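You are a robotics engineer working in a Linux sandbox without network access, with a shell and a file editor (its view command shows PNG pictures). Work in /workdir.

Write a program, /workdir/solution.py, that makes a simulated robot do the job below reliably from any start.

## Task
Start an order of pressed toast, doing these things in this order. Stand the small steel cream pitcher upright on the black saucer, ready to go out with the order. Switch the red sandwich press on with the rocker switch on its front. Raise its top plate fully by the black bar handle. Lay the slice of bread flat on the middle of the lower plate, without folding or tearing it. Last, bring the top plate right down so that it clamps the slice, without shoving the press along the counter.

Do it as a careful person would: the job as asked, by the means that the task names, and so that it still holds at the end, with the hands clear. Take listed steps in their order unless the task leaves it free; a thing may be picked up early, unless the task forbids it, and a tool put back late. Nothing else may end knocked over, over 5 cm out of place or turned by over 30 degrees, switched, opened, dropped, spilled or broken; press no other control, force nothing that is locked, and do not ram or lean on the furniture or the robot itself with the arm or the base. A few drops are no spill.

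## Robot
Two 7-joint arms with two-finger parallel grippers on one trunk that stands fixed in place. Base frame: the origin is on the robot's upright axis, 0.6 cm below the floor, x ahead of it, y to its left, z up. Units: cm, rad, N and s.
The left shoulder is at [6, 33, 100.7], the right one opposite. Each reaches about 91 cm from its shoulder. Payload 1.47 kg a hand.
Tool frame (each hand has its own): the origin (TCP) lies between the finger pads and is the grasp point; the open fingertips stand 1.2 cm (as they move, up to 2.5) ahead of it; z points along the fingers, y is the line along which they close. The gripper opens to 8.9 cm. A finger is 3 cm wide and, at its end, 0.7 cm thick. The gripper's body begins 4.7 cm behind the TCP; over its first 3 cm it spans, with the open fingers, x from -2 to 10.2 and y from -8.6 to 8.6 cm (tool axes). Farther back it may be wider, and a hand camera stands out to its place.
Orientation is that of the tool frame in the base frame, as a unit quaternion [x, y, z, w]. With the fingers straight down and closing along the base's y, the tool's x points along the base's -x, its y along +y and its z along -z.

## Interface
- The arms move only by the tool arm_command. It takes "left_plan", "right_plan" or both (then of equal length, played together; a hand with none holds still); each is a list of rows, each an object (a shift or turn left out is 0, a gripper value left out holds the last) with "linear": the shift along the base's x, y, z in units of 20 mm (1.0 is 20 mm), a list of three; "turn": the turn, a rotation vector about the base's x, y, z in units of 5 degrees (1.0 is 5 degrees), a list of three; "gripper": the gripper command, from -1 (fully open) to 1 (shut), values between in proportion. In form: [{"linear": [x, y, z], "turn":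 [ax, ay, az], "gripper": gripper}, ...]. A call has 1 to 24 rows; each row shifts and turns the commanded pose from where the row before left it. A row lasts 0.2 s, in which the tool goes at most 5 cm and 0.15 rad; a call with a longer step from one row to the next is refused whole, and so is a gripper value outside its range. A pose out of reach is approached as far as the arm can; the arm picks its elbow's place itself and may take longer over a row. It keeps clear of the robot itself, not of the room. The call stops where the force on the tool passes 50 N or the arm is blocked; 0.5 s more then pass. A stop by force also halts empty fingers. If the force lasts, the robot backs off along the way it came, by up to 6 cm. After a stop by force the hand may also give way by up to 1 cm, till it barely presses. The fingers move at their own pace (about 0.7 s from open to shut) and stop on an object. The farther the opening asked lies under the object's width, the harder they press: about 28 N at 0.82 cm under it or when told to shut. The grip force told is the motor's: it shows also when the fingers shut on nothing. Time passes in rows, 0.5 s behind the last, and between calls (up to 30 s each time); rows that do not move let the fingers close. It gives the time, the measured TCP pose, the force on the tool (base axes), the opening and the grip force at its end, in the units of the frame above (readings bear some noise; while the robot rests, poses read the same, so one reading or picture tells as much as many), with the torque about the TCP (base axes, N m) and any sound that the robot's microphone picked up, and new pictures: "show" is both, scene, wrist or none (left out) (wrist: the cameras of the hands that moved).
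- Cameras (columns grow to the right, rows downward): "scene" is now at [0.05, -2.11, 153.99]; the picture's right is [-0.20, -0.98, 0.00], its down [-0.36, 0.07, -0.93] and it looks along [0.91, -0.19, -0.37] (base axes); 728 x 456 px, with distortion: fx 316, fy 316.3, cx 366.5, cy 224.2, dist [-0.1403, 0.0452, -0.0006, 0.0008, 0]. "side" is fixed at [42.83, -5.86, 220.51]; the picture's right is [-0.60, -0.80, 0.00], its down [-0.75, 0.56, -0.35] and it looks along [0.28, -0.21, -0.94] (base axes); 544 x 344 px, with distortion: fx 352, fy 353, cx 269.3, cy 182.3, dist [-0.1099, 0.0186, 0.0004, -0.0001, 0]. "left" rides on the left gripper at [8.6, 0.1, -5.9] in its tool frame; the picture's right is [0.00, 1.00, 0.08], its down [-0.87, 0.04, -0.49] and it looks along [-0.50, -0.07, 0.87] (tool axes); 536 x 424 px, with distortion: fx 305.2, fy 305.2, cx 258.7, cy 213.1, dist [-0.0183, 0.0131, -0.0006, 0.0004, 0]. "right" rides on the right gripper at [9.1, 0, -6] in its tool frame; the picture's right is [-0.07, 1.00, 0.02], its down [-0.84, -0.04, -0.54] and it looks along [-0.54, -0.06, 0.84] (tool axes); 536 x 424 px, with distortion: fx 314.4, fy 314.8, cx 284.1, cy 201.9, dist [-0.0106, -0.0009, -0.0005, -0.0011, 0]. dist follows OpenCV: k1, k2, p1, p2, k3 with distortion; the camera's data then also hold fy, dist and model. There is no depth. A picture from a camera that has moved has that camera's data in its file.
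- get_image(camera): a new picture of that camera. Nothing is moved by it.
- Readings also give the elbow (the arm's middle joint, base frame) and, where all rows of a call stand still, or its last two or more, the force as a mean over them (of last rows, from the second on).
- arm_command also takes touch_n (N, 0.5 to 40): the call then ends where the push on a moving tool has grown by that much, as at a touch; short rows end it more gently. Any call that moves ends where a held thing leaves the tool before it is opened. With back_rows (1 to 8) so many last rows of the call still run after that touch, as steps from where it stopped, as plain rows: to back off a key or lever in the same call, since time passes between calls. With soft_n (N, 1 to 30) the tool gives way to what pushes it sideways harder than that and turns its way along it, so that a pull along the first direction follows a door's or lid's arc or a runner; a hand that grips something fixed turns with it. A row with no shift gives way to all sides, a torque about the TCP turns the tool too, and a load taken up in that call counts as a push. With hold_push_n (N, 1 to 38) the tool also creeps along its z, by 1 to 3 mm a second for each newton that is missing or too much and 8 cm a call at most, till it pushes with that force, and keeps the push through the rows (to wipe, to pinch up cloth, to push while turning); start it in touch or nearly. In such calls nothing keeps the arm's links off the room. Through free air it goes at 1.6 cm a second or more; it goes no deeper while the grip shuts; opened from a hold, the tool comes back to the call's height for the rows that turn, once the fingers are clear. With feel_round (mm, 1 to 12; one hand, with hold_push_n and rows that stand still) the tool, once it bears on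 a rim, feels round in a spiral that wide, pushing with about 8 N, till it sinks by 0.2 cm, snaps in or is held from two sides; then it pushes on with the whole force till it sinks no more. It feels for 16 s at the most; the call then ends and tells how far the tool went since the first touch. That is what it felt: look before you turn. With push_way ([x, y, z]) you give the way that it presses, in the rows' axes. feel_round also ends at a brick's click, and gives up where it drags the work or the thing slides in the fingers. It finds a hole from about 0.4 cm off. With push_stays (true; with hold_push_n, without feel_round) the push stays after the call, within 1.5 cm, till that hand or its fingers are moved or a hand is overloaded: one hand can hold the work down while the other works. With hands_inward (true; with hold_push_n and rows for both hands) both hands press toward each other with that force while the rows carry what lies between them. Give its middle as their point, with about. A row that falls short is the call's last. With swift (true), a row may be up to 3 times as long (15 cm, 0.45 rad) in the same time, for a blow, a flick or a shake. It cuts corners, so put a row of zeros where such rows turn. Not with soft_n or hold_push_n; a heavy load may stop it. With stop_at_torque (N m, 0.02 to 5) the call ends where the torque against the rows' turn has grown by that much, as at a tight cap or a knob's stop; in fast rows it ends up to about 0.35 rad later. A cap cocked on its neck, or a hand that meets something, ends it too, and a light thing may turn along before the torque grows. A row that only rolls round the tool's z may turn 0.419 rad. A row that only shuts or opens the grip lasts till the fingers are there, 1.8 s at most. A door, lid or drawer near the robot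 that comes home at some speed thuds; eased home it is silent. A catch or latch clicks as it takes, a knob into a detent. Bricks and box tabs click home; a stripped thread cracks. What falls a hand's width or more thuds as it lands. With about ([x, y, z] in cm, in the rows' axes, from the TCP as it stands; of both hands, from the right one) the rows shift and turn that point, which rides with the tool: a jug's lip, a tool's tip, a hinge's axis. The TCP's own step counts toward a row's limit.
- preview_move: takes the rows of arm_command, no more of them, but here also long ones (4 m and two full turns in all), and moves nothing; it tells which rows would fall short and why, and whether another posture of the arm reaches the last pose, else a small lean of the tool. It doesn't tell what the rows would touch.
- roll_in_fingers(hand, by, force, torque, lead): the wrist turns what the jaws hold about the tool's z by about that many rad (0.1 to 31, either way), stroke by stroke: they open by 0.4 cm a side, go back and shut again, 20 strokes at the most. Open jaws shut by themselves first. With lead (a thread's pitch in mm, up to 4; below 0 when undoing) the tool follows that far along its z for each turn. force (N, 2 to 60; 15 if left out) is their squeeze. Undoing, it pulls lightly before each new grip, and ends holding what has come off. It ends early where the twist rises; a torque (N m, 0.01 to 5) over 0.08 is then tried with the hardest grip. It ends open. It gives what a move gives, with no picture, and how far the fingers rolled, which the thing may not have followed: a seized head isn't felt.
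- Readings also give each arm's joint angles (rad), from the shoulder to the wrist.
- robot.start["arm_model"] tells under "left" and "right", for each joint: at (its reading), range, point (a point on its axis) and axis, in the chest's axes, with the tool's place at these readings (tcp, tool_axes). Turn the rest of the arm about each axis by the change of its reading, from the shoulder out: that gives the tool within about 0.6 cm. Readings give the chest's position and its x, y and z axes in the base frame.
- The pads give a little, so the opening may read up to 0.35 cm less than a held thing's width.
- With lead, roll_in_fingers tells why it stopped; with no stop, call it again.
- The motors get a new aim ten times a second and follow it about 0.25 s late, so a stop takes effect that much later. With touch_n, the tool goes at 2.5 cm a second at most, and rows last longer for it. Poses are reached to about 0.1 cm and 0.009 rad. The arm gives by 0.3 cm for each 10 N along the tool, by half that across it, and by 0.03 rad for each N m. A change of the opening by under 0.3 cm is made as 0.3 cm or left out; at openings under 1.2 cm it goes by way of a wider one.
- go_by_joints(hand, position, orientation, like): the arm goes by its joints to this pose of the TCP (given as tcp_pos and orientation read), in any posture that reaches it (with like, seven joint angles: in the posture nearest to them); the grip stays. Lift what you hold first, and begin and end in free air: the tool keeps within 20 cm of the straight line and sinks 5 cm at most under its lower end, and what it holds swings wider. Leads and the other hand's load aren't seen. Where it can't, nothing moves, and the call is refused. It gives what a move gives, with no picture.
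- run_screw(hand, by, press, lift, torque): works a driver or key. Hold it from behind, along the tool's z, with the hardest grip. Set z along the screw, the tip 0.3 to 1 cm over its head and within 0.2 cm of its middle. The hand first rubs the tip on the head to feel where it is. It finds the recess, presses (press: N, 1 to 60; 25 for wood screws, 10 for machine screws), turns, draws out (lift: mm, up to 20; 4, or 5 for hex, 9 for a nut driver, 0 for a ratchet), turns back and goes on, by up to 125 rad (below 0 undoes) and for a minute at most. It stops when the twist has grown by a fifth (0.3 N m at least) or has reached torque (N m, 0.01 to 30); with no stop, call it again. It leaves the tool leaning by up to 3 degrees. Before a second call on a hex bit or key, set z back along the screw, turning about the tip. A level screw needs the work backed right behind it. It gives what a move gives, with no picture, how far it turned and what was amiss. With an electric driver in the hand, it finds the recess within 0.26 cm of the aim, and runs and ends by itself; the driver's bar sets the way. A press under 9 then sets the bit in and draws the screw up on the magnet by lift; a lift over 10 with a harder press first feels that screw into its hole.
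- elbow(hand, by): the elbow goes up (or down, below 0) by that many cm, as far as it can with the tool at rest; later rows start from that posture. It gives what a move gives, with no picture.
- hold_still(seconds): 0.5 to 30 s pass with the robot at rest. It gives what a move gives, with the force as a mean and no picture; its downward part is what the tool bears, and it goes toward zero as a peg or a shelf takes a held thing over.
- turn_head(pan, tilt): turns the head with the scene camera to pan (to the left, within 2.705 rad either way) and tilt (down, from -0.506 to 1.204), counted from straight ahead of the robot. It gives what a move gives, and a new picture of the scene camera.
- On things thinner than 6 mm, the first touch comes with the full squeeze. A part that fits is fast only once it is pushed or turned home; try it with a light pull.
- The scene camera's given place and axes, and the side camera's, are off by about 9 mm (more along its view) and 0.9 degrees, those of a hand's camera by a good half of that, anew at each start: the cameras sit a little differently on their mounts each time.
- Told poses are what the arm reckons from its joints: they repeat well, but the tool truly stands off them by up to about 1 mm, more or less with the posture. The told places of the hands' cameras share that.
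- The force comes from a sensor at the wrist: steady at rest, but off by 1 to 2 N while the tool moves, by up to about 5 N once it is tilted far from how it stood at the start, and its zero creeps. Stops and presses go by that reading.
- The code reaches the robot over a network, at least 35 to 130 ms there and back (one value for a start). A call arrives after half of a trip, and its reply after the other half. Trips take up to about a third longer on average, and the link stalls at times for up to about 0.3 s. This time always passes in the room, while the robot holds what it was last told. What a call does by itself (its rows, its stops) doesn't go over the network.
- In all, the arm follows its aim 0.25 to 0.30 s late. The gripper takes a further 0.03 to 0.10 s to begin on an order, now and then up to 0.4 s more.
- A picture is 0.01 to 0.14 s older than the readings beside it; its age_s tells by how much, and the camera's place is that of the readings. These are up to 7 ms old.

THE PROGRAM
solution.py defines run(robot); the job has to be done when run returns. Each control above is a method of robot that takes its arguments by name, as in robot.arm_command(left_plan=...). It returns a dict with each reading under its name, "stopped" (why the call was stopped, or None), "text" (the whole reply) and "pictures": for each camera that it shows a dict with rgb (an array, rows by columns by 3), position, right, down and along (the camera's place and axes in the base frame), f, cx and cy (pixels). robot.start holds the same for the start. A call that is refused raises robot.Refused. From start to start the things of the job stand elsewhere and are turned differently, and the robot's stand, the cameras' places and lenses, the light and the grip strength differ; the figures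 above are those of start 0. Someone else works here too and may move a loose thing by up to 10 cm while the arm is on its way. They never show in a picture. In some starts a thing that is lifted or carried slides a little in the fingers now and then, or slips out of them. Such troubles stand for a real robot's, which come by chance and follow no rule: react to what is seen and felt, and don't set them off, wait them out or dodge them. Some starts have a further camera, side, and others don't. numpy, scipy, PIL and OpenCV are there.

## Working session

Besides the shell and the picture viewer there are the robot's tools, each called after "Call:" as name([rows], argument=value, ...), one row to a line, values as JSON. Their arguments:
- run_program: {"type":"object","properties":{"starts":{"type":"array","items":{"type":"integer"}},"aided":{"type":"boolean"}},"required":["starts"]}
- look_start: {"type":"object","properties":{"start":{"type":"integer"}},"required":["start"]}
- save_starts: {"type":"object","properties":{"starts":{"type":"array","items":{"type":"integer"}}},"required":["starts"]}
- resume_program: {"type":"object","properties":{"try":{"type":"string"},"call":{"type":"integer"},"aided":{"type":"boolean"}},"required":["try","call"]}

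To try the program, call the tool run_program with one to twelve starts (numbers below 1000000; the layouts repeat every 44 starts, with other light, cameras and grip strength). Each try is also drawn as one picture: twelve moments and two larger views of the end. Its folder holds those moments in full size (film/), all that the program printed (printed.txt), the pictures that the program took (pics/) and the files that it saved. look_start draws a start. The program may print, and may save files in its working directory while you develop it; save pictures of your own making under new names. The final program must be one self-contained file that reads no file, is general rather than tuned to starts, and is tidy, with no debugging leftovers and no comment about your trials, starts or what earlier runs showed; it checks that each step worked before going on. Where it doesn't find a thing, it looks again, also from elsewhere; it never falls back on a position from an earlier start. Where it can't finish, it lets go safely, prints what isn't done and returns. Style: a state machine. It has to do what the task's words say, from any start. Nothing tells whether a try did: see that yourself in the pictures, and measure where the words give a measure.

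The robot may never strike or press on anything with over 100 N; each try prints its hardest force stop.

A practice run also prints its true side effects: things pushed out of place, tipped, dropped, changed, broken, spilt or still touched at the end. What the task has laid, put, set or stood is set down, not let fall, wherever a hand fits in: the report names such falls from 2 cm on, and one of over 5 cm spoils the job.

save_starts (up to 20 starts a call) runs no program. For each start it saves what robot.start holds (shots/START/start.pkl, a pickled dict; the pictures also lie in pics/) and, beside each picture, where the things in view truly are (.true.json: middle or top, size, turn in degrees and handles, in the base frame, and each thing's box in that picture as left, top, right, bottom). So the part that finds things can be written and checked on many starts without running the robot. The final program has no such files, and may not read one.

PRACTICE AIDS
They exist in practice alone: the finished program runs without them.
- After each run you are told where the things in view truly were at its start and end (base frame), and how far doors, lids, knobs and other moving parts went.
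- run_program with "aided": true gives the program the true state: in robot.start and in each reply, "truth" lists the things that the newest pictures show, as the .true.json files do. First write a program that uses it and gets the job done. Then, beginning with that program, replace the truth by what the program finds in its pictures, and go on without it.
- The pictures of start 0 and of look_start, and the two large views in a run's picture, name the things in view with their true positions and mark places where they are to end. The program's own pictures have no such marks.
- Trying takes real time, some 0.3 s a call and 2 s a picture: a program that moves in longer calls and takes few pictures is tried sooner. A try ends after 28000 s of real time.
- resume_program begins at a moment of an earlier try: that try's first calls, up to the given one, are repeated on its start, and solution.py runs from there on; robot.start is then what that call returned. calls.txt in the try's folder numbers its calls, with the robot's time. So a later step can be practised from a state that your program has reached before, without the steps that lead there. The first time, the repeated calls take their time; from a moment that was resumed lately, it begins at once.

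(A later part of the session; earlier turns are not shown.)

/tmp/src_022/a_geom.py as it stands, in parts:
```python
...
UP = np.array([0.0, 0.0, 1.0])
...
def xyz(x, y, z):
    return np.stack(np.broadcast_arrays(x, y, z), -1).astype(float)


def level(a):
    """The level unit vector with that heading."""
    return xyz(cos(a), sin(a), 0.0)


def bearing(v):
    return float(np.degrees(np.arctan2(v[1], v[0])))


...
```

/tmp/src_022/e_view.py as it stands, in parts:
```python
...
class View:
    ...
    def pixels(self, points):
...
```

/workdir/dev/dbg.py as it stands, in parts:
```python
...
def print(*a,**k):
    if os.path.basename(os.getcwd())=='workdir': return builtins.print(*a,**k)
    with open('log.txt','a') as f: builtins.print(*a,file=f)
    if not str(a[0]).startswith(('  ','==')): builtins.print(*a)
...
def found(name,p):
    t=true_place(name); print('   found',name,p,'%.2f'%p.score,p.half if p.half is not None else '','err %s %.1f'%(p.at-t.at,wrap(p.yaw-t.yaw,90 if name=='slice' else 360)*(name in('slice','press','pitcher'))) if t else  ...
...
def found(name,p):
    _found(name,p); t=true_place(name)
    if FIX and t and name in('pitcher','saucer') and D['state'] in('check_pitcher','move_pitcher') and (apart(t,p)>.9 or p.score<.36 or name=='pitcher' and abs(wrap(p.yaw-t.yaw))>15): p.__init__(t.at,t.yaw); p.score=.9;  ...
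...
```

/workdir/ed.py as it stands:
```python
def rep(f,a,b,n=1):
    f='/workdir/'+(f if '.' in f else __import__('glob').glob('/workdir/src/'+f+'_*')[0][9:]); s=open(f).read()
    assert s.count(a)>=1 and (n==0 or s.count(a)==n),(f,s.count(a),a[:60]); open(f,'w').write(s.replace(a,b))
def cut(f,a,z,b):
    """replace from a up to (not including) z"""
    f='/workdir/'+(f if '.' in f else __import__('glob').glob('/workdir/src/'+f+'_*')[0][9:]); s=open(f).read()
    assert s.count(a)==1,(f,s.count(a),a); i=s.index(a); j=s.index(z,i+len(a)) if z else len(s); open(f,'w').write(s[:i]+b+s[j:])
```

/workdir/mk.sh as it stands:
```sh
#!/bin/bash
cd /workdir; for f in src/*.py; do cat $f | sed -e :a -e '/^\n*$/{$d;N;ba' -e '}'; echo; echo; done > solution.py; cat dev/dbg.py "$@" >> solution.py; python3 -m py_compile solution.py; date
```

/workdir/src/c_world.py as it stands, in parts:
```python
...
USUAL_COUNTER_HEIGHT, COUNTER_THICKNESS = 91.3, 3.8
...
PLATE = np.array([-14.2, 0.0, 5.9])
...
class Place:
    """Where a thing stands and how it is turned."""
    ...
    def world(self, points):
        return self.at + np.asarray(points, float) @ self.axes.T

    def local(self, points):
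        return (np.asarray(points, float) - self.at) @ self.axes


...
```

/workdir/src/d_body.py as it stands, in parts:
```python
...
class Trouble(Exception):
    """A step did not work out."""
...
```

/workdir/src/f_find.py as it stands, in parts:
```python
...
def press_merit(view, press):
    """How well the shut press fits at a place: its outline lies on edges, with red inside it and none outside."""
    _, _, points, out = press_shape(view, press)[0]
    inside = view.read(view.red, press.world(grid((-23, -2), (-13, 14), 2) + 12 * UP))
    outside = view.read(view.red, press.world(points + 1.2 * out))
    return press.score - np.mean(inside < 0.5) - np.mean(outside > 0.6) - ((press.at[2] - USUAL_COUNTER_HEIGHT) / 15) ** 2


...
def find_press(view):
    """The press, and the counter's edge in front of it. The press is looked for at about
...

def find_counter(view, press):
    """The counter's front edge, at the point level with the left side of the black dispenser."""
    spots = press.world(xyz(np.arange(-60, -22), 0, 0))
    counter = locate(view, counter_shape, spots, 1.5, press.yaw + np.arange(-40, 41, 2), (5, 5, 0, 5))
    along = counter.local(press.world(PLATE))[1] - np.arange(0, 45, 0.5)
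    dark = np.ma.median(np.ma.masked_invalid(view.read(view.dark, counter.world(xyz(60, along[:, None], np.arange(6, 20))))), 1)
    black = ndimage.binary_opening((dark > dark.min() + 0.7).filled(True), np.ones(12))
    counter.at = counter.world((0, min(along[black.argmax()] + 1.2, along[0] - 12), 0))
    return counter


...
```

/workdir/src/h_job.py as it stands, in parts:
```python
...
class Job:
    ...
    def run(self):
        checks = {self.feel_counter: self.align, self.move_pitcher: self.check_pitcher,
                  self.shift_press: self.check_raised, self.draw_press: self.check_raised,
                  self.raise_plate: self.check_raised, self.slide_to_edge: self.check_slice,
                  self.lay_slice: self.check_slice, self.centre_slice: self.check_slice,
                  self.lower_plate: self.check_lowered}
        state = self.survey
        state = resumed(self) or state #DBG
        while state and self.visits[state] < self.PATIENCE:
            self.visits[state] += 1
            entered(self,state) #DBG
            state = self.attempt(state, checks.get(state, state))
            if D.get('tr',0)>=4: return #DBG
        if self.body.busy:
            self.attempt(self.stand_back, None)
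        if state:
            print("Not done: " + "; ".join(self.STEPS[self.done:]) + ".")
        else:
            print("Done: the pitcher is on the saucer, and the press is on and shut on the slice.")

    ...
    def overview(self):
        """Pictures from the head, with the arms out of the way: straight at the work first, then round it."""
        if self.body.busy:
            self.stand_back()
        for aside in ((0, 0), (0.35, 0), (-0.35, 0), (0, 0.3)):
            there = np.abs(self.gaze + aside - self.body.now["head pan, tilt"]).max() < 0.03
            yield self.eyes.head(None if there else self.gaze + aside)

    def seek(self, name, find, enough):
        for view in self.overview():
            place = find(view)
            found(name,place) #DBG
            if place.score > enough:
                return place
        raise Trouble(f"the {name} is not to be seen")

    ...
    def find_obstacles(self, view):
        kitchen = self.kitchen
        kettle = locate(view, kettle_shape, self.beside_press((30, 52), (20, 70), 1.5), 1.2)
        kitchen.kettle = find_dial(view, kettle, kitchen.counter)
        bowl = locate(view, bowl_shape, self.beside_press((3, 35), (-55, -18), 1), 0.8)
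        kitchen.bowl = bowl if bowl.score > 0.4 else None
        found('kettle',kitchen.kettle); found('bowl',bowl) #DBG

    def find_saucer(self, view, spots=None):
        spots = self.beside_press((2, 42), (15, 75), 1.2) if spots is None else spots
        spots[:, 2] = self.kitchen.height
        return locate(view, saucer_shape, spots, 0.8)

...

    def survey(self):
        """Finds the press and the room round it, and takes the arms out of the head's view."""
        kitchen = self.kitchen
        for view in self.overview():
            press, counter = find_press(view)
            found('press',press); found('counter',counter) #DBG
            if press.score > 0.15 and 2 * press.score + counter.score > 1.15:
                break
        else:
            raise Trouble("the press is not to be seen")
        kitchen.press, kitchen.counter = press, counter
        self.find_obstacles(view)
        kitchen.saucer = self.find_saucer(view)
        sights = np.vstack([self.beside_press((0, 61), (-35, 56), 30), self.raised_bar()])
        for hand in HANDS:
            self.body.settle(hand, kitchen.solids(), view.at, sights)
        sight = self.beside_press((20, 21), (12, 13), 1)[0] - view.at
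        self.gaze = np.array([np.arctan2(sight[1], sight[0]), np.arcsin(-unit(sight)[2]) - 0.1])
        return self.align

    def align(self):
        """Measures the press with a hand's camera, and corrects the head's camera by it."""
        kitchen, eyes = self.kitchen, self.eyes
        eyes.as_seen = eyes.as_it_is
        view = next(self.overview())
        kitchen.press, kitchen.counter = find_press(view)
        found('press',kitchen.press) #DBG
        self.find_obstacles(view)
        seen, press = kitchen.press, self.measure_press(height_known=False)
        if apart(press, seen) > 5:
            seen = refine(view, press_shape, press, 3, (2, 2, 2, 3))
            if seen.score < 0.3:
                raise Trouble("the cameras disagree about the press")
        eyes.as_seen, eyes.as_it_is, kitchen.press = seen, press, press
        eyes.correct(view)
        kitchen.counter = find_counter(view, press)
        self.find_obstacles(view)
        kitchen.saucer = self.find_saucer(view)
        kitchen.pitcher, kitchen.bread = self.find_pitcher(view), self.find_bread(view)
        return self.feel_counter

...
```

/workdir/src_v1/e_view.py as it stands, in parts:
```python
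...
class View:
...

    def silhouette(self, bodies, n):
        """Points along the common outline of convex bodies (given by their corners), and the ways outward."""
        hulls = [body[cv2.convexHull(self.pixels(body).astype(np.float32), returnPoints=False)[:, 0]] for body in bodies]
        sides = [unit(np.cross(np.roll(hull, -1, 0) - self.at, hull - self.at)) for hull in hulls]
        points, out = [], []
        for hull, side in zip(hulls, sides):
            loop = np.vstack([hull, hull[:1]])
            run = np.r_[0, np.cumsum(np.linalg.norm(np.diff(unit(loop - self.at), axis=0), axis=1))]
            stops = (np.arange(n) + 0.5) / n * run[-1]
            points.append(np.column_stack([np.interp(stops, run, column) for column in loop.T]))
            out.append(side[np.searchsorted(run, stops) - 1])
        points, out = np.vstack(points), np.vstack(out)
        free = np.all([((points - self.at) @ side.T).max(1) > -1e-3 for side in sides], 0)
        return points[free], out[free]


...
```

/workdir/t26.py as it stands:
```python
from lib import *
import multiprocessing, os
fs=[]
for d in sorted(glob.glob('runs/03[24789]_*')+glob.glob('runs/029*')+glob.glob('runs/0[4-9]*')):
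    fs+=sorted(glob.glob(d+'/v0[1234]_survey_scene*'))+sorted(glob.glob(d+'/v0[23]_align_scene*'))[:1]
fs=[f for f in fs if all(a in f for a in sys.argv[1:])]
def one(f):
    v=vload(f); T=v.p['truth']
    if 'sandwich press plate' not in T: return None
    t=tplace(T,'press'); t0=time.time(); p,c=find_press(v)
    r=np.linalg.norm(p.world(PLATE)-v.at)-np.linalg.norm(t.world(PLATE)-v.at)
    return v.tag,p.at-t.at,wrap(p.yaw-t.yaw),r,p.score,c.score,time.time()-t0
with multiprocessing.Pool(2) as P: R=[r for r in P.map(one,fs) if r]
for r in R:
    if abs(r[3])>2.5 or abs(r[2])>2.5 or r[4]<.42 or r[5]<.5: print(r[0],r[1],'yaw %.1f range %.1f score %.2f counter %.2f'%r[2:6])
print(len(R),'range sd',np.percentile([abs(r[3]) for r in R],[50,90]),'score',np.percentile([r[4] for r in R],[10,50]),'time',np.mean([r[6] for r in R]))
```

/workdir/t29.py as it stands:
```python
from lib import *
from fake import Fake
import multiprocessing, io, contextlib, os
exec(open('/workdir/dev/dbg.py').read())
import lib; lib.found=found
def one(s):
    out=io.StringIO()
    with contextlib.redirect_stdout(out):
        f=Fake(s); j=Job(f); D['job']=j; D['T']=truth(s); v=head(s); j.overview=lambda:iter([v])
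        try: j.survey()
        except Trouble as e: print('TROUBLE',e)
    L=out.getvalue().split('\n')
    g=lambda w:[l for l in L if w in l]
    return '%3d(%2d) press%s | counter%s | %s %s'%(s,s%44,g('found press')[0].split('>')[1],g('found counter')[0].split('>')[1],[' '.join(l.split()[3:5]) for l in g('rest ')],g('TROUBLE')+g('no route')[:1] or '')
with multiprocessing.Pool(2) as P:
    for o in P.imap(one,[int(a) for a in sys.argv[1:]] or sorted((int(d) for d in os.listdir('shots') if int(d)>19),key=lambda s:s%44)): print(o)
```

View /workdir/pics/m.png

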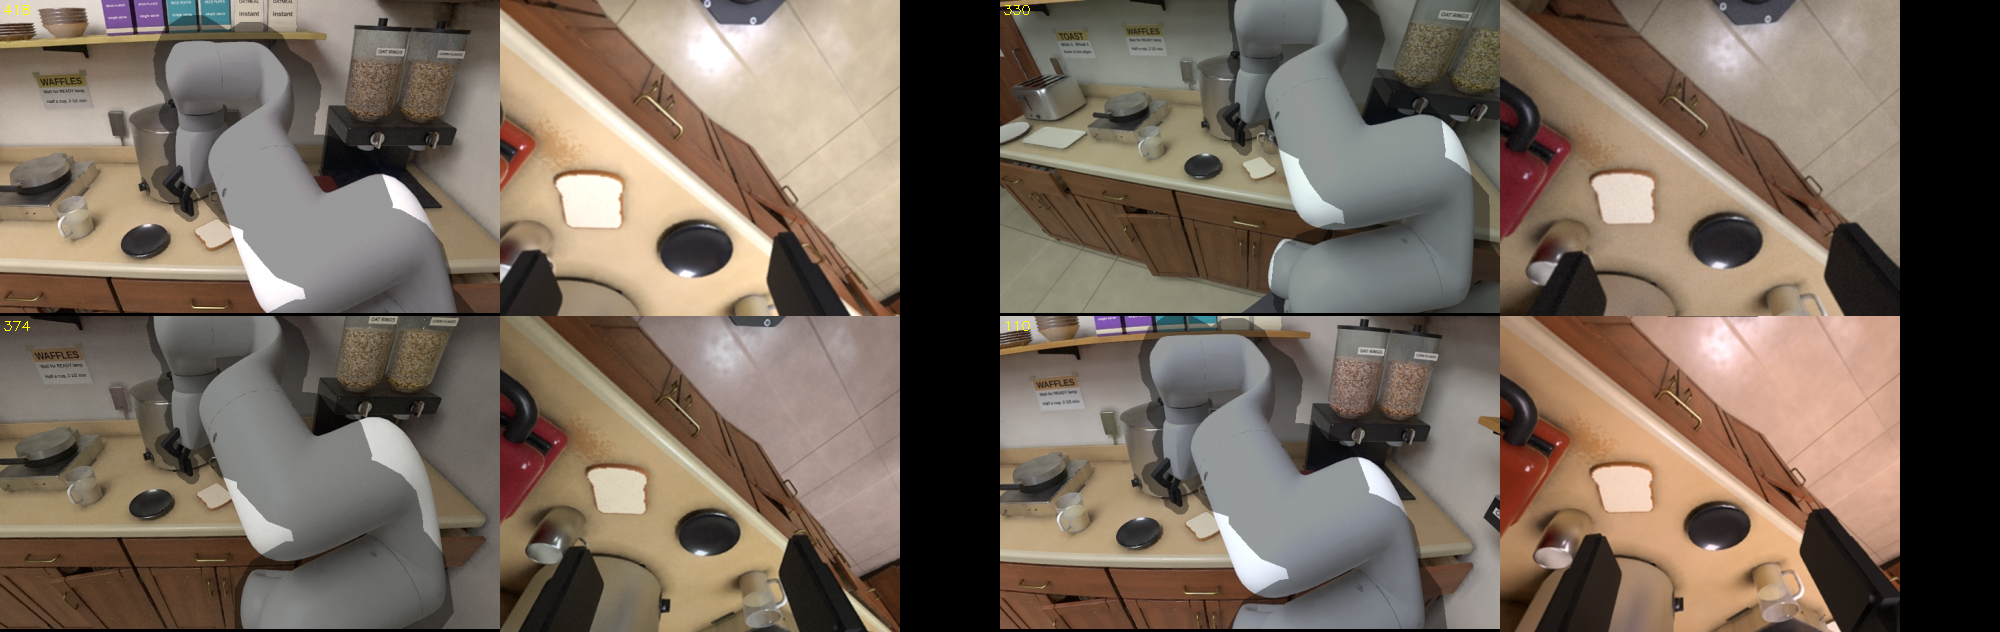

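```bash
cd /workdir && export OMP_NUM_THREADS=1 OPENBLAS_NUM_THREADS=1; python3 - <<'E'
from ed import *
rep('f','def find_counter(view, press):','''def guess_press(view):
    """The press as it would stand in the stretch of the counter that an arm hides, and the counter's edge."""
    heading = bearing(view.axes[2])
    counter = max((find_counter(view, Place(far * level(heading) + USUAL_COUNTER_HEIGHT * UP, heading)) for far in (75, 100)),
                  key=lambda place: place.score)
    row = counter.world(xyz(18, np.arange(-40, 80), 8))
    hidden = row[view.covered(row)]
    if len(hidden) < 20 or counter.score < 0.4:
        raise Trouble("the press is not to be seen")
    press = Place(counter.world((18 - PLATE[0], np.median(counter.local(hidden)[:, 1]), 0)), counter.yaw)
    return press, find_counter(view, press)


def find_counter(view, press):''')
rep('e','''    def silhouette(self''','''    def covered(self, points):
        return ndimage.map_coordinates(self.shown, self.pixels(points).T[::-1], order=0, cval=1) == 0

    def silhouette(self''')
cut('h','    def survey(self):','        self.find_obstacles(view)\n        kitchen.saucer = self.find_saucer(view)\n        sights','''    def survey(self):
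        """Finds the press and the room round it, and takes the arms out of the head's view."""
        kitchen = self.kitchen
        try:
            view = self.see_press()
        except Trouble:
            view = next(self.overview())
            kitchen.press, kitchen.counter = guess_press(view)
''')
rep('h','''        view = next(self.overview())
        kitchen.press, kitchen.counter = find_press(view)
        found('press',kitchen.press) #DBG
''','''        view = self.see_press()
''')
rep('h','''    def seek(self, name''','''    def see_press(self):
        """Looks round for the press and the counter's edge; gives the picture that shows them."""
        for view in self.overview():
            press, counter = find_press(view)
            found('press',press); found('counter',counter); print('   merit',press_merit(view, press)) #DBG
            if press_merit(view, press) > 0.2 and counter.score > 0.4:
                self.kitchen.press, self.kitchen.counter = press, counter
                return view
        raise Trouble("the press is not to be seen")

    def seek(self, name''')
rep('h','checks = {self.feel_counter: self.align,','checks = {self.align: self.survey, self.feel_counter: self.align,')
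E
sed -i "s/g('found counter')\[0\].split('>')\[1\],/g('found counter')[0].split('>')[1]+g('merit')[0][:14]+' '+str(np.r_[j.kitchen.press.at[:2],j.kitchen.press.yaw,j.kitchen.counter.at[:2]].round() if j.kitchen.press else ''),/" t29.py; python3 t29.py 418 286 330 374 242 110 154 198 184 97 112 288 244 195 92; sed -i 's/p.score,c.score,time/press_merit(v,p),c.score,time/; s/r\[4\]<.42/r[4]<.35/' t26.py; python3 t26.py
```

```text
418(22) press 0.19  err [ 9.25 94.16  0.69] 90.4 | counter 0.19     merit -0.07 [ 46. -77. -46.  15. -62.] | ['34.5 13.1', '3.7 5.0'] 
286(22) press 0.51  err [ 0.7  -2.15  0.03] 0.4 | counter 0.84     merit 0.415 [ 45. -82. -45.   9. -70.] | ['34.9 12.1', '3.6 10.9'] 
330(22) press 0.19  err [ 4.22 60.98 -1.99] -0.8 | counter 0.53     merit -0.81 [ 50. -75. -47.  19. -60.] | ['32.5 13.1', '0.1 10.1'] 
374(22) press 0.21  err [-13.86  71.23   0.13] 89.4 | counter 0.16     merit -0.47 [ 30. -77. -46.   7. -70.] | ['35.0 13.1', '5.3 6.0'] 
242(22) press 0.35  err [-0.91 -0.92 -0.2 ] -1.1 | counter 0.83     merit 0.322 [ 43. -81. -47.  11. -64.] | ['34.5 12.3', '2.0 6.0'] 
110(22) press 0.28  err [-8.84 53.65  2.1 ] -0.8 | counter 0.26     merit -0.23 [ 32. -76. -47.   8. -69.] | ['35.4 13.1', '4.7 6.0'] 
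154(22) press 0.43  err [-1.44  0.47  0.31] -1.0 | counter 0.84     merit 0.393 [ 43. -79. -47.  11. -62.] | ['33.6 11.8', '2.7 7.5'] 
198(22) press 0.42  err [ 1.06  0.44 -1.19] 0.1 | counter 0.83     merit 0.381 [ 45. -79. -46.  13. -63.] | ['33.4 13.3', '1.4 11.0'] 
184( 8) press 0.33  err [-0.88 -0.89  0.39] -0.3 | counter 0.77     merit 0.300 [ 55. -64. -28.  23. -55.] | ['31.2 11.9', '2.5 9.9'] 
 97( 9) press 0.32  err [-0.53 -0.11  0.82] -0.0 | counter 0.75     merit 0.269 [ 45. -65. -34.  12. -54.] | ['33.2 11.5', '3.1 7.2'] 
112(24) press 0.30  err [ 7.32 -4.77 -0.66] 0.2 | counter 0.84     merit 0.294 [ 69. -65. -29.  29. -49.] | ['29.9 12.9', '2.6 4.0'] 
288(24) press 0.39  err [ 1.47 -1.78 -0.6 ] -0.7 | counter 0.95     merit 0.386 [ 63. -62. -30.  18. -62.] | ['32.0 12.8', '5.5 11.0'] 
244(24) press 0.24  err [-0.08 -0.8  -1.12] -0.2 | counter 0.73     merit 0.235 [ 61. -61. -29.  27. -50.] | ['31.7 13.3', '2.7 3.7'] 
195(19) press 0.67  err [ 1.14  1.88 -3.54] 1.1 | counter 0.99     merit 0.538 [ 86.  29.  47.  80. -16.] | ['11.2 14.9', '32.2 13.3'] 
 92( 4) press 0.52  err [-1.    0.17  2.71] -0.1 | counter 0.78     merit 0.377 [ 56. -62. -28.  19. -64.] | ['30.8 9.9', '10.2 7.9'] 
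029:57/v02_align_scene [ 2.42 -0.76 -1.77] yaw -0.3 range 3.1 score 0.45 counter 0.99
038:22/v01_survey_scene [ 0.18 -0.71  1.66] yaw -0.0 range -0.4 score 0.34 counter 0.84
038:22/v03_survey_scene [ 0.2  -0.63  1.72] yaw 0.1 range -0.5 score 0.34 counter 0.84
038:24/v01_survey_scene [ 9.45 -5.82 -1.01] yaw -0.9 range 9.4 score 0.23 counter 0.77
038:24/v02_survey_scene [ 4.68 -1.6  -0.48] yaw 0.2 range 3.9 score 0.28 counter 0.84
038:24/v03_survey_scene [ 2.34 -1.84 -0.71] yaw 0.3 range 2.8 score 0.17 counter 0.60
038:24/v04_survey_scene [ 4.73 -3.29 -0.86] yaw -1.1 range 5.1 score 0.20 counter 0.82
039:22/v01_survey_scene [ 0.2  -0.67  1.71] yaw 0.3 range -0.4 score 0.33 counter 0.84
039:66/v01_survey_scene [ 0.4  -1.47 -2.31] yaw 0.1 range 2.6 score 0.31 counter 0.82
039:66/v03_survey_scene [-5.98 80.88  0.88] yaw 89.9 range -27.2 score 0.06 counter 0.09
039:66/v04_survey_scene [ 0.12 -0.81 -2.35] yaw 0.2 range 2.0 score 0.31 counter 0.84
116 range sd [0.88 1.99] score [0.38 0.49] time 3.999646856867034
```

```bash
cd /workdir && export OMP_NUM_THREADS=1 OPENBLAS_NUM_THREADS=1; python3 - <<'E'
from ed import *
rep('h','''        return self.align

''','''        return self.align if kitchen.press.score else self.survey

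''')
rep('h','''        """Finds the press and the room round it, and takes the arms out of the head's view."""''','''        """Finds the press and the room round it, and takes the arms out of the head's view.
        If the press could only be guessed at behind an arm, this is done anew."""''')
E
sed -n '/def survey/,/def feel_counter/p' src/h_job.py; ./mk.sh
```

```text
    def survey(self):
        """Finds the press and the room round it, and takes the arms out of the head's view.
        If the press could only be guessed at behind an arm, this is done anew."""
        kitchen = self.kitchen
        try:
            view = self.see_press()
        except Trouble:
            view = next(self.overview())
            kitchen.press, kitchen.counter = guess_press(view)
        self.find_obstacles(view)
        kitchen.saucer = self.find_saucer(view)
        sights = np.vstack([self.beside_press((0, 61), (-35, 56), 30), self.raised_bar()])
        for hand in HANDS:
            self.body.settle(hand, kitchen.solids(), view.at, sights)
        sight = self.beside_press((20, 21), (12, 13), 1)[0] - view.at
        self.gaze = np.array([np.arctan2(sight[1], sight[0]), np.arcsin(-unit(sight)[2]) - 0.1])
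        return self.align if kitchen.press.score else self.survey

    def align(self):
        """Measures the press with a hand's camera, and corrects the head's camera by it."""
        kitchen, eyes = self.kitchen, self.eyes
        eyes.as_seen = eyes.as_it_is
        view = self.see_press()
        self.find_obstacles(view)
        seen, press = kitchen.press, self.measure_press(height_known=False)
        if apart(press, seen) > 5:
            seen = refine(view, press_shape, press, 3, (2, 2, 2, 3))
            if seen.score < 0.3:
                raise Trouble("the cameras disagree about the press")
        eyes.as_seen, eyes.as_it_is, kitchen.press = seen, press, press
        eyes.correct(view)
        kitchen.counter = find_counter(view, press)
        self.find_obstacles(view)
        kitchen.saucer = self.find_saucer(view)
        kitchen.pitcher, kitchen.bread = self.find_pitcher(view), self.find_bread(view)
        return self.feel_counter

    def feel_counter(self):
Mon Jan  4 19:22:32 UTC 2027
```

Call:
run_program(starts=[22,66,110,330,418,112,244], aided=true)

```text
start 22: the program ran to its end; ended at 285 s after 147 calls; force stops 0; side effects: none; picture: runs/042_start22/film.png
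truly, at the start (base frame, cm): cream pitcher middle [58.0, -58.6, 96.7], turned 40.0 degrees; saucer middle [62.6, -29.4, 93.3], turned 125.0 degrees; sandwich press plate middle [34.7, -69.7, 101.5], turned to -0.0 degrees (shut 0.0, open 100.0); slice of bread middle [49.6, -46.9, 92.9]
truly, at the end (base frame, cm): cream pitcher middle [64.1, -28.3, 97.6], turned 40.0 degrees; saucer middle [62.6, -29.4, 93.3], turned 125.0 degrees; sandwich press switch middle [18.8, -69.2, 95.0], turned to 7.0 degrees (shut -7.0, open 7.0); sandwich press plate middle [34.7, -69.8, 102.0], turned to 1.8 degrees (shut 0.0, open 100.0); slice of bread middle [34.6, -69.8, 98.7]
truly, parts that move: sandwich press plate turns from 0 (shut) to 100 (open) degrees: -0 at the start, -0 to 100 on the way, 1.8 at the end; oat ring knob turns from 0 (shut) to 300 (open) degrees: 0 at the start, 0 to 0 on the way, 0 at the end; sandwich press switch turns from -7 (shut) to 7 (open) degrees: -7 at the start, -7 to 7 on the way, 7 at the end; soup drawer slides from 0 (shut) to 340 (open) mm: 0 at the start, 0 to 0 on the way, 0 at the end; soup kettle heat dial turns from 210 (shut) to 0 (open) degrees: 210 at the start, 210 to 210 on the way, 210 at the end; cereal drawer slides from 0 (shut) to 340 (open) mm: 42.9 at the start, 42.9 to 42.9 on the way, 42.9 at the end; grape bin lid turns from 0 (shut) to 85 (open) degrees: -0 at the start, -0 to -0 on the way, -0 at the end; corn flake knob turns from 0 (shut) to 300 (open) degrees: 0 at the start, 0 to 0 on the way, 0 at the end
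Done: the pitcher is on the saucer, and the press is on and shut on the slice.

start 66: the program ran to its end; ended at 280 s after 150 calls; force stops 0; side effects: none; picture: runs/042_start66/film.png
truly, at the start (base frame, cm): cream pitcher middle [58.0, -58.6, 96.7], turned 40.0 degrees; saucer middle [62.6, -29.4, 93.3], turned 125.0 degrees; sandwich press plate middle [34.7, -69.7, 101.5], turned to -0.0 degrees (shut 0.0, open 100.0); slice of bread middle [49.6, -46.9, 92.9]
truly, at the end (base frame, cm): cream pitcher middle [64.1, -28.1, 97.6], turned 40.0 degrees; saucer middle [62.6, -29.4, 93.3], turned 125.0 degrees; sandwich press switch middle [18.8, -69.2, 95.0], turned to 7.0 degrees (shut -7.0, open 7.0); sandwich press plate middle [34.7, -69.8, 102.0], turned to 1.8 degrees (shut 0.0, open 100.0); slice of bread middle [34.7, -69.7, 98.7]
truly, parts that move: sandwich press plate turns from 0 (shut) to 100 (open) degrees: -0 at the start, -0 to 100 on the way, 1.8 at the end; oat ring knob turns from 0 (shut) to 300 (open) degrees: 0 at the start, 0 to 0 on the way, 0 at the end; sandwich press switch turns from -7 (shut) to 7 (open) degrees: -7 at the start, -7 to 7 on the way, 7 at the end; soup drawer slides from 0 (shut) to 340 (open) mm: 0 at the start, 0 to 0 on the way, 0 at the end; soup kettle heat dial turns from 210 (shut) to 0 (open) degrees: 210 at the start, 210 to 210 on the way, 210 at the end; cereal drawer slides from 0 (shut) to 340 (open) mm: 42.9 at the start, 42.9 to 42.9 on the way, 42.9 at the end; corn flake knob turns from 0 (shut) to 300 (open) degrees: 0 at the start, 0 to 0 on the way, 0 at the end
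Done: the pitcher is on the saucer, and the press is on and shut on the slice.

start 110: the program ran to its end; ended at 323 s after 164 calls; force stops 0; side effects: none; picture: runs/042_start110/film.png
truly, at the start (base frame, cm): cream pitcher middle [58.1, -58.6, 96.7], turned 40.0 degrees; saucer middle [62.6, -29.3, 93.3], turned 125.0 degrees; sandwich press plate middle [34.7, -69.7, 101.5], turned to -0.0 degrees (shut 0.0, open 100.0); slice of bread middle [49.7, -46.9, 92.9]
truly, at the end (base frame, cm): cream pitcher middle [63.9, -28.2, 97.6], turned 40.0 degrees; saucer middle [62.6, -29.3, 93.3], turned 125.0 degrees; sandwich press switch middle [18.9, -69.2, 95.0], turned to 7.0 degrees (shut -7.0, open 7.0); sandwich press plate middle [34.7, -69.8, 102.0], turned to 1.8 degrees (shut 0.0, open 100.0); slice of bread middle [34.5, -70.0, 98.7]
truly, parts that move: sandwich press plate turns from 0 (shut) to 100 (open) degrees: -0 at the start, -0 to 100 on the way, 1.8 at the end; oat ring knob turns from 0 (shut) to 300 (open) degrees: 0 at the start, 0 to 0 on the way, 0 at the end; sandwich press switch turns from -7 (shut) to 7 (open) degrees: -7 at the start, -7 to 7 on the way, 7 at the end; soup drawer slides from 0 (shut) to 340 (open) mm: 0 at the start, 0 to 0 on the way, 0 at the end; soup kettle heat dial turns from 210 (shut) to 0 (open) degrees: 210 at the start, 210 to 210 on the way, 210 at the end; cereal drawer slides from 0 (shut) to 340 (open) mm: 42.9 at the start, 42.9 to 42.9 on the way, 42.9 at the end; corn flake knob turns from 0 (shut) to 300 (open) degrees: 0 at the start, 0 to 0 on the way, 0 at the end; right spice wall cupboard door turns from 0 (shut) to 90 (open) degrees: 0 at the start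, 0 to 0 on the way, 0 at the end
Done: the pitcher is on the saucer, and the press is on and shut on the slice.

start 330: the program ran to its end; ended at 282 s after 149 calls; force stops 0; side effects: none; picture: runs/042_start330/film.png
truly, at the start (base frame, cm): cream pitcher middle [58.1, -58.6, 96.7], turned 40.0 degrees; saucer middle [62.6, -29.3, 93.3], turned 125.0 degrees; sandwich press plate middle [34.7, -69.7, 101.5], turned to -0.0 degrees (shut 0.0, open 100.0); slice of bread middle [49.7, -46.9, 92.9]
truly, at the end (base frame, cm): cream pitcher middle [63.8, -28.5, 97.6], turned 40.0 degrees; saucer middle [62.6, -29.3, 93.3], turned 125.0 degrees; sandwich press switch middle [18.9, -69.3, 95.0], turned to 7.0 degrees (shut -7.0, open 7.0); sandwich press plate middle [34.7, -69.8, 102.0], turned to 1.8 degrees (shut 0.0, open 100.0); slice of bread middle [34.5, -70.0, 98.7]
truly, parts that move: sandwich press plate turns from 0 (shut) to 100 (open) degrees: -0 at the start, -0 to 100 on the way, 1.8 at the end; oat ring knob turns from 0 (shut) to 300 (open) degrees: 0 at the start, 0 to 0 on the way, 0 at the end; sandwich press switch turns from -7 (shut) to 7 (open) degrees: -7 at the start, -7 to 7 on the way, 7 at the end; soup drawer slides from 0 (shut) to 340 (open) mm: 0 at the start, 0 to 0 on the way, 0 at the end; soup kettle heat dial turns from 210 (shut) to 0 (open) degrees: 210 at the start, 210 to 210 on the way, 210 at the end; cereal drawer slides from 0 (shut) to 340 (open) mm: 42.9 at the start, 42.9 to 42.9 on the way, 42.9 at the end; sugar pourer lid turns from 0 (shut) to 100 (open) degrees: -0 at the start, -0 to -0 on the way, -0 at the end; corn flake knob turns from 0 (shut) to 300 (open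) degrees: 0 at the start, 0 to 0 on the way, 0 at the end
Done: the pitcher is on the saucer, and the press is on and shut on the slice.

start 418: the program ran to its end; ended at 312 s after 163 calls; force stops 0; side effects: none; picture: runs/042_start418/film.png
truly, at the start (base frame, cm): cream pitcher middle [58.1, -58.6, 96.7], turned 40.0 degrees; saucer middle [62.6, -29.3, 93.3], turned 125.0 degrees; sandwich press plate middle [34.7, -69.7, 101.5], turned to -0.0 degrees (shut 0.0, open 100.0); slice of bread middle [49.7, -46.9, 92.9]
truly, at the end (base frame, cm): cream pitcher middle [64.1, -28.3, 97.6], turned 40.0 degrees; saucer middle [62.6, -29.3, 93.3], turned 125.0 degrees; sandwich press switch middle [18.9, -69.3, 95.0], turned to 7.0 degrees (shut -7.0, open 7.0); sandwich press plate middle [34.8, -69.8, 102.0], turned to 1.8 degrees (shut 0.0, open 100.0); slice of bread middle [34.7, -69.8, 98.7]
truly, parts that move: sandwich press plate turns from 0 (shut) to 100 (open) degrees: -0 at the start, -0 to 100 on the way, 1.8 at the end; sandwich press switch turns from -7 (shut) to 7 (open) degrees: -7 at the start, -7 to 7 on the way, 7 at the end; oat ring knob turns from 0 (shut) to 300 (open) degrees: 0 at the start, 0 to 0 on the way, 0 at the end; soup drawer slides from 0 (shut) to 340 (open) mm: 0 at the start, 0 to 0 on the way, 0 at the end; soup kettle heat dial turns from 210 (shut) to 0 (open) degrees: 210 at the start, 210 to 210 on the way, 210 at the end; cereal drawer slides from 0 (shut) to 340 (open) mm: 42.9 at the start, 42.9 to 42.9 on the way, 42.9 at the end; corn flake knob turns from 0 (shut) to 300 (open) degrees: 0 at the start, 0 to 0 on the way, 0 at the end
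Done: the pitcher is on the saucer, and the press is on and shut on the slice.

start 112: the program ran to its end; ended at 271 s after 158 calls; force stops 0; side effects: none; picture: runs/042_start112/film.png
truly, at the start (base frame, cm): cream pitcher middle [72.2, -41.4, 96.7], turned 49.0 degrees; saucer middle [79.0, -18.4, 93.3], turned 49.0 degrees; sandwich press switch middle [33.8, -57.4, 95.0], turned to -7.0 degrees (shut -7.0, open 7.0); sandwich press plate middle [49.1, -53.4, 101.5], turned to -0.0 degrees (shut 0.0, open 100.0); slice of bread middle [55.8, -27.9, 92.9]; sandwich press middle [51.1, -54.5, 95.6], turned -119.0 degrees; bowl middle [23.1, -64.8, 94.6], turned 132.0 degrees
truly, at the end (base frame, cm): cream pitcher middle [80.3, -17.2, 97.6], turned 49.0 degrees; saucer middle [79.0, -18.4, 93.3], turned 49.0 degrees; sandwich press plate middle [49.5, -53.7, 101.5], turned to -0.0 degrees (shut 0.0, open 100.0); slice of bread middle [55.8, -27.9, 92.9]; bowl middle [23.1, -64.8, 94.6], turned 132.0 degrees; sandwich press middle [51.6, -54.8, 95.6], turned -117.0 degrees; oat ring knob middle [32.1, -89.2, 118.7], turned to 0.0 degrees (shut 0.0, open 300.0); cereal drawer middle [17.4, -84.3, 76.9], slid to 0.0 (shut 0.0, open 34.0); soup drawer middle [59.5, -39.5, 76.9], slid to 0.0 (shut 0.0, open 34.0)
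truly, parts that move: sandwich press switch turns from -7 (shut) to 7 (open) degrees: -7 at the start, -7 to -7 on the way, -7 at the end; sandwich press plate turns from 0 (shut) to 100 (open) degrees: -0 at the start, -0 to -0 on the way, -0 at the end; soup drawer slides from 0 (shut) to 340 (open) mm: 0 at the start, 0 to 0 on the way, 0 at the end; soup kettle heat dial turns from 210 (shut) to 0 (open) degrees: 210 at the start, 210 to 210 on the way, 210 at the end; waffle drawer slides from 0 (shut) to 340 (open) mm: 40.2 at the start, 40.2 to 40.2 on the way, 40.2 at the end; oat ring knob turns from 0 (shut) to 300 (open) degrees: 0 at the start, 0 to 0 on the way, 0 at the end; corn flake knob turns from 0 (shut) to 300 (open) degrees: 0 at the start, 0 to 0 on the way, 0 at the end; cereal drawer slides from 0 (shut) to 340 (open) mm: 0 at the start, 0 to 0 on the way, 0 at the end
switch_on: the lamp does not light
switch_on: the lamp does not light
switch_on: the lamp does not light
switch_on: the lamp does not light

start 244: the program ran to its end; ended at 284 s after 152 calls; force stops 0; side effects: none; picture: runs/042_start244/film.png
truly, at the start (base frame, cm): cream pitcher middle [72.2, -41.4, 96.7], turned 49.0 degrees; saucer middle [79.0, -18.4, 93.3], turned 49.0 degrees; sandwich press switch middle [33.8, -57.4, 95.0], turned to -7.0 degrees (shut -7.0, open 7.0); sandwich press plate middle [49.1, -53.4, 101.5], turned to -0.0 degrees (shut 0.0, open 100.0); slice of bread middle [55.8, -27.9, 92.9]; sandwich press middle [51.1, -54.5, 95.6], turned -119.0 degrees; bowl middle [23.1, -64.8, 94.6], turned 132.0 degrees
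truly, at the end (base frame, cm): cream pitcher middle [80.0, -17.1, 97.6], turned 55.0 degrees; saucer middle [79.0, -18.4, 93.3], turned 49.0 degrees; sandwich press switch middle [33.8, -57.4, 95.0], turned to 7.0 degrees (shut -7.0, open 7.0); sandwich press plate middle [49.2, -53.4, 102.0], turned to 1.8 degrees (shut 0.0, open 100.0); slice of bread middle [49.1, -53.2, 98.7]
truly, parts that move: sandwich press switch turns from -7 (shut) to 7 (open) degrees: -7 at the start, -7 to 7 on the way, 7 at the end; sandwich press plate turns from 0 (shut) to 100 (open) degrees: -0 at the start, -0 to 100 on the way, 1.8 at the end; soup drawer slides from 0 (shut) to 340 (open) mm: 0 at the start, 0 to 0 on the way, 0 at the end; soup kettle heat dial turns from 210 (shut) to 0 (open) degrees: 210 at the start, 210 to 210 on the way, 210 at the end; waffle drawer slides from 0 (shut) to 340 (open) mm: 40.2 at the start, 40.2 to 40.2 on the way, 40.2 at the end; oat ring knob turns from 0 (shut) to 300 (open) degrees: 0 at the start, 0 to 0 on the way, 0 at the end; corn flake knob turns from 0 (shut) to 300 (open) degrees: 0 at the start, 0 to 0 on the way, 0 at the end; cereal drawer slides from 0 (shut) to 340 (open) mm: 0 at the start, 0 to 0 on the way, 0 at the end
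move_pitcher: stopped in row 6 (right hand): the held thing left the tool; the commanded pose is now the measured one
Done: the pitcher is on the saucer, and the press is on and shut on the slice.
```

```bash
cd /workdir && ls runs | tail -12 && ls runs/042_start112 && cat runs/042_start112/log.txt | tail -60
```

```text
039_start31
039_start32
039_start33
039_start66
039_start67
042_start110
042_start112
042_start22
042_start244
042_start330
042_start418
042_start66
calls.txt
film
film.png
log.txt
pics
printed.txt
s000.pkl
s005.pkl
s009.pkl
s018.pkl
s021.pkl
s033.pkl
s038.pkl
s065.pkl
s096.pkl
s127.pkl
solution.py
v01_survey_scene.pkl
v02_align_scene.pkl
v03_align_right.pkl
v04_check_pitcher_right.pkl
v05_move_pitcher_right.pkl
v06_move_pitcher_right.pkl
v07_check_pitcher_right.pkl
v08_switch_on_right.pkl
v09_switch_on_right.pkl
v10_switch_on_right.pkl
v11_switch_on_right.pkl
v12_switch_on_right.pkl
v13_switch_on_right.pkl
v14_switch_on_right.pkl
v15_switch_on_right.pkl
v16_switch_on_right.pkl
v17_switch_on_right.pkl
v18_switch_on_right.pkl
v19_switch_on_right.pkl
v20_switch_on_right.pkl
v21_switch_on_right.pkl
v22_switch_on_right.pkl
v23_switch_on_right.pkl
v24_switch_on_right.pkl
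v25_switch_on_right.pkl
v26_switch_on_right.pkl
v27_switch_on_right.pkl
   chose right 9.25 [(30, 55, -45)] [-1.61 -0.22  0.17  2.31 -2.41 -1.11  0.54]
   lamp 23.572487 0.0
   stopped: stopped in row 12 (right hand): TOUCH [array([-1.2,  0.6,  0. ])]
   pushed 0.3 [-7.13  0.24  0.7 ] [ 1.05 -0.    0.01]
   lamp 22.771606 0.0
   stopped: stopped in row 11 (right hand): TOUCH [array([-1.5,  0.7,  0.2])]
   pushed 0.5 [-11.12  -1.43   0.2 ] [ 1.1  -0.13 -0.03]
   lamp 12.051468 0.0
   stopped: stopped in row 11 (right hand): TOUCH [array([-1.4,  0.9,  0.1])]
   pushed 0.8 [-13.41  -1.45   1.5 ] [ 1.29 -0.03  0.09]
   lamp 26.829857 0.0
switch_on: the lamp does not light
== switch_on call 65 t 120.2 real 162
   chose right 0.29 [(0, 70)] [-0.45 -0.96  0.21  2.32 -0.16  1.12  0.52]
   fingers right [-0.03 -0.14 -0.42] 0.77
   found press <[ 61.57 -60.19  92.23] -28.9> 0.67  err [0.07 0.11 0.08] 0.1
   chose right 9.33 [(30, 55, -45)] [-1.61 -0.21  0.17  2.29 -2.41 -1.11  0.54]
   lamp 19.232063 0.0
   stopped: stopped in row 12 (right hand): TOUCH [array([-1.8,  0.8,  0. ])]
   pushed 0.3 [-7.3  0.2  0.2] [1.   0.08 0.04]
   lamp 13.587822 0.0
   stopped: stopped in row 11 (right hand): TOUCH [array([-1.6,  0.9,  0. ])]
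   pushed 0.5 [-11.73  -1.1    0.  ] [ 1.02 -0.01 -0.  ]
   lamp 13.178696 0.0
   stopped: stopped in row 11 (right hand): TOUCH [array([-1.5,  0.7,  0.2])]
   pushed 0.8 [-13.55  -1.31   1.2 ] [1.24 0.03 0.07]
   lamp 25.49427 0.0
switch_on: the lamp does not light
== switch_on call 96 t 169.8 real 230
   chose right 0.29 [(0, 70)] [-0.45 -0.96  0.22  2.32 -0.16  1.11  0.51]
   fingers right [-0.03 -0.15 -0.4 ] 0.81
   found press <[ 61.73 -60.15  92.23] -28.4> 0.67  err [0.03 0.05 0.08] -0.1
   chose right 9.41 [(30, 55, -45)] [-1.61 -0.2   0.17  2.28 -2.41 -1.11  0.54]
   lamp 30.04441 0.0
   stopped: stopped in row 12 (right hand): TOUCH [array([-1.2,  1. ,  0. ])]
   pushed 0.3 [-8.3   0.63  0.  ] [ 1.   -0.03  0.04]
   lamp 15.78997 0.0
   stopped: stopped in row 12 (right hand): TOUCH [array([-1.7,  1. ,  0. ])]
   pushed 0.5 [-11.71   0.83   0.3 ] [ 1.04 -0.05 -0.  ]
   lamp 10.350693 0.0
   stopped: stopped in row 12 (right hand): TOUCH [array([-1.9,  1.3, -0.3])]
   pushed 0.8 [-13.52  -1.07   1.3 ] [ 1.29 -0.11  0.07]
   lamp 23.025787 0.0
switch_on: the lamp does not light
== switch_on call 127 t 220.0 real 299
   chose right 0.29 [(0, 70)] [-0.46 -0.95  0.22  2.32 -0.16  1.11  0.51]
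   fingers right [-0.04 -0.17 -0.44] 0.76
   found press <[ 61.88 -60.1   92.23] -27.9> 0.66  err [0.08 0.1  0.08] 0.0
   chose right 9.55 [(30, 55, -45)] [-1.61 -0.18  0.18  2.27 -2.41 -1.11  0.53]
   lamp 29.851387 0.0
   stopped: stopped in row 13 (right hand): TOUCH [array([-1.7,  0.9,  0. ])]
   pushed 0.3 [-8.46  0.38  0.2 ] [1.05 0.03 0.02]
   lamp 10.486336 0.0
   stopped: stopped in row 13 (right hand): TOUCH [array([-1.4,  1. ,  0. ])]
   pushed 0.5 [-11.47   0.72   0.2 ] [ 1.05 -0.    0.01]
   lamp 30.509132 0.0
   stopped: stopped in row 13 (right hand): TOUCH [array([-2. ,  0.9, -0.1])]
   pushed 0.8 [-12.99  -1.33   0.7 ] [ 1.32 -0.08  0.14]
   lamp 16.724983 0.0
switch_on: the lamp does not light
```

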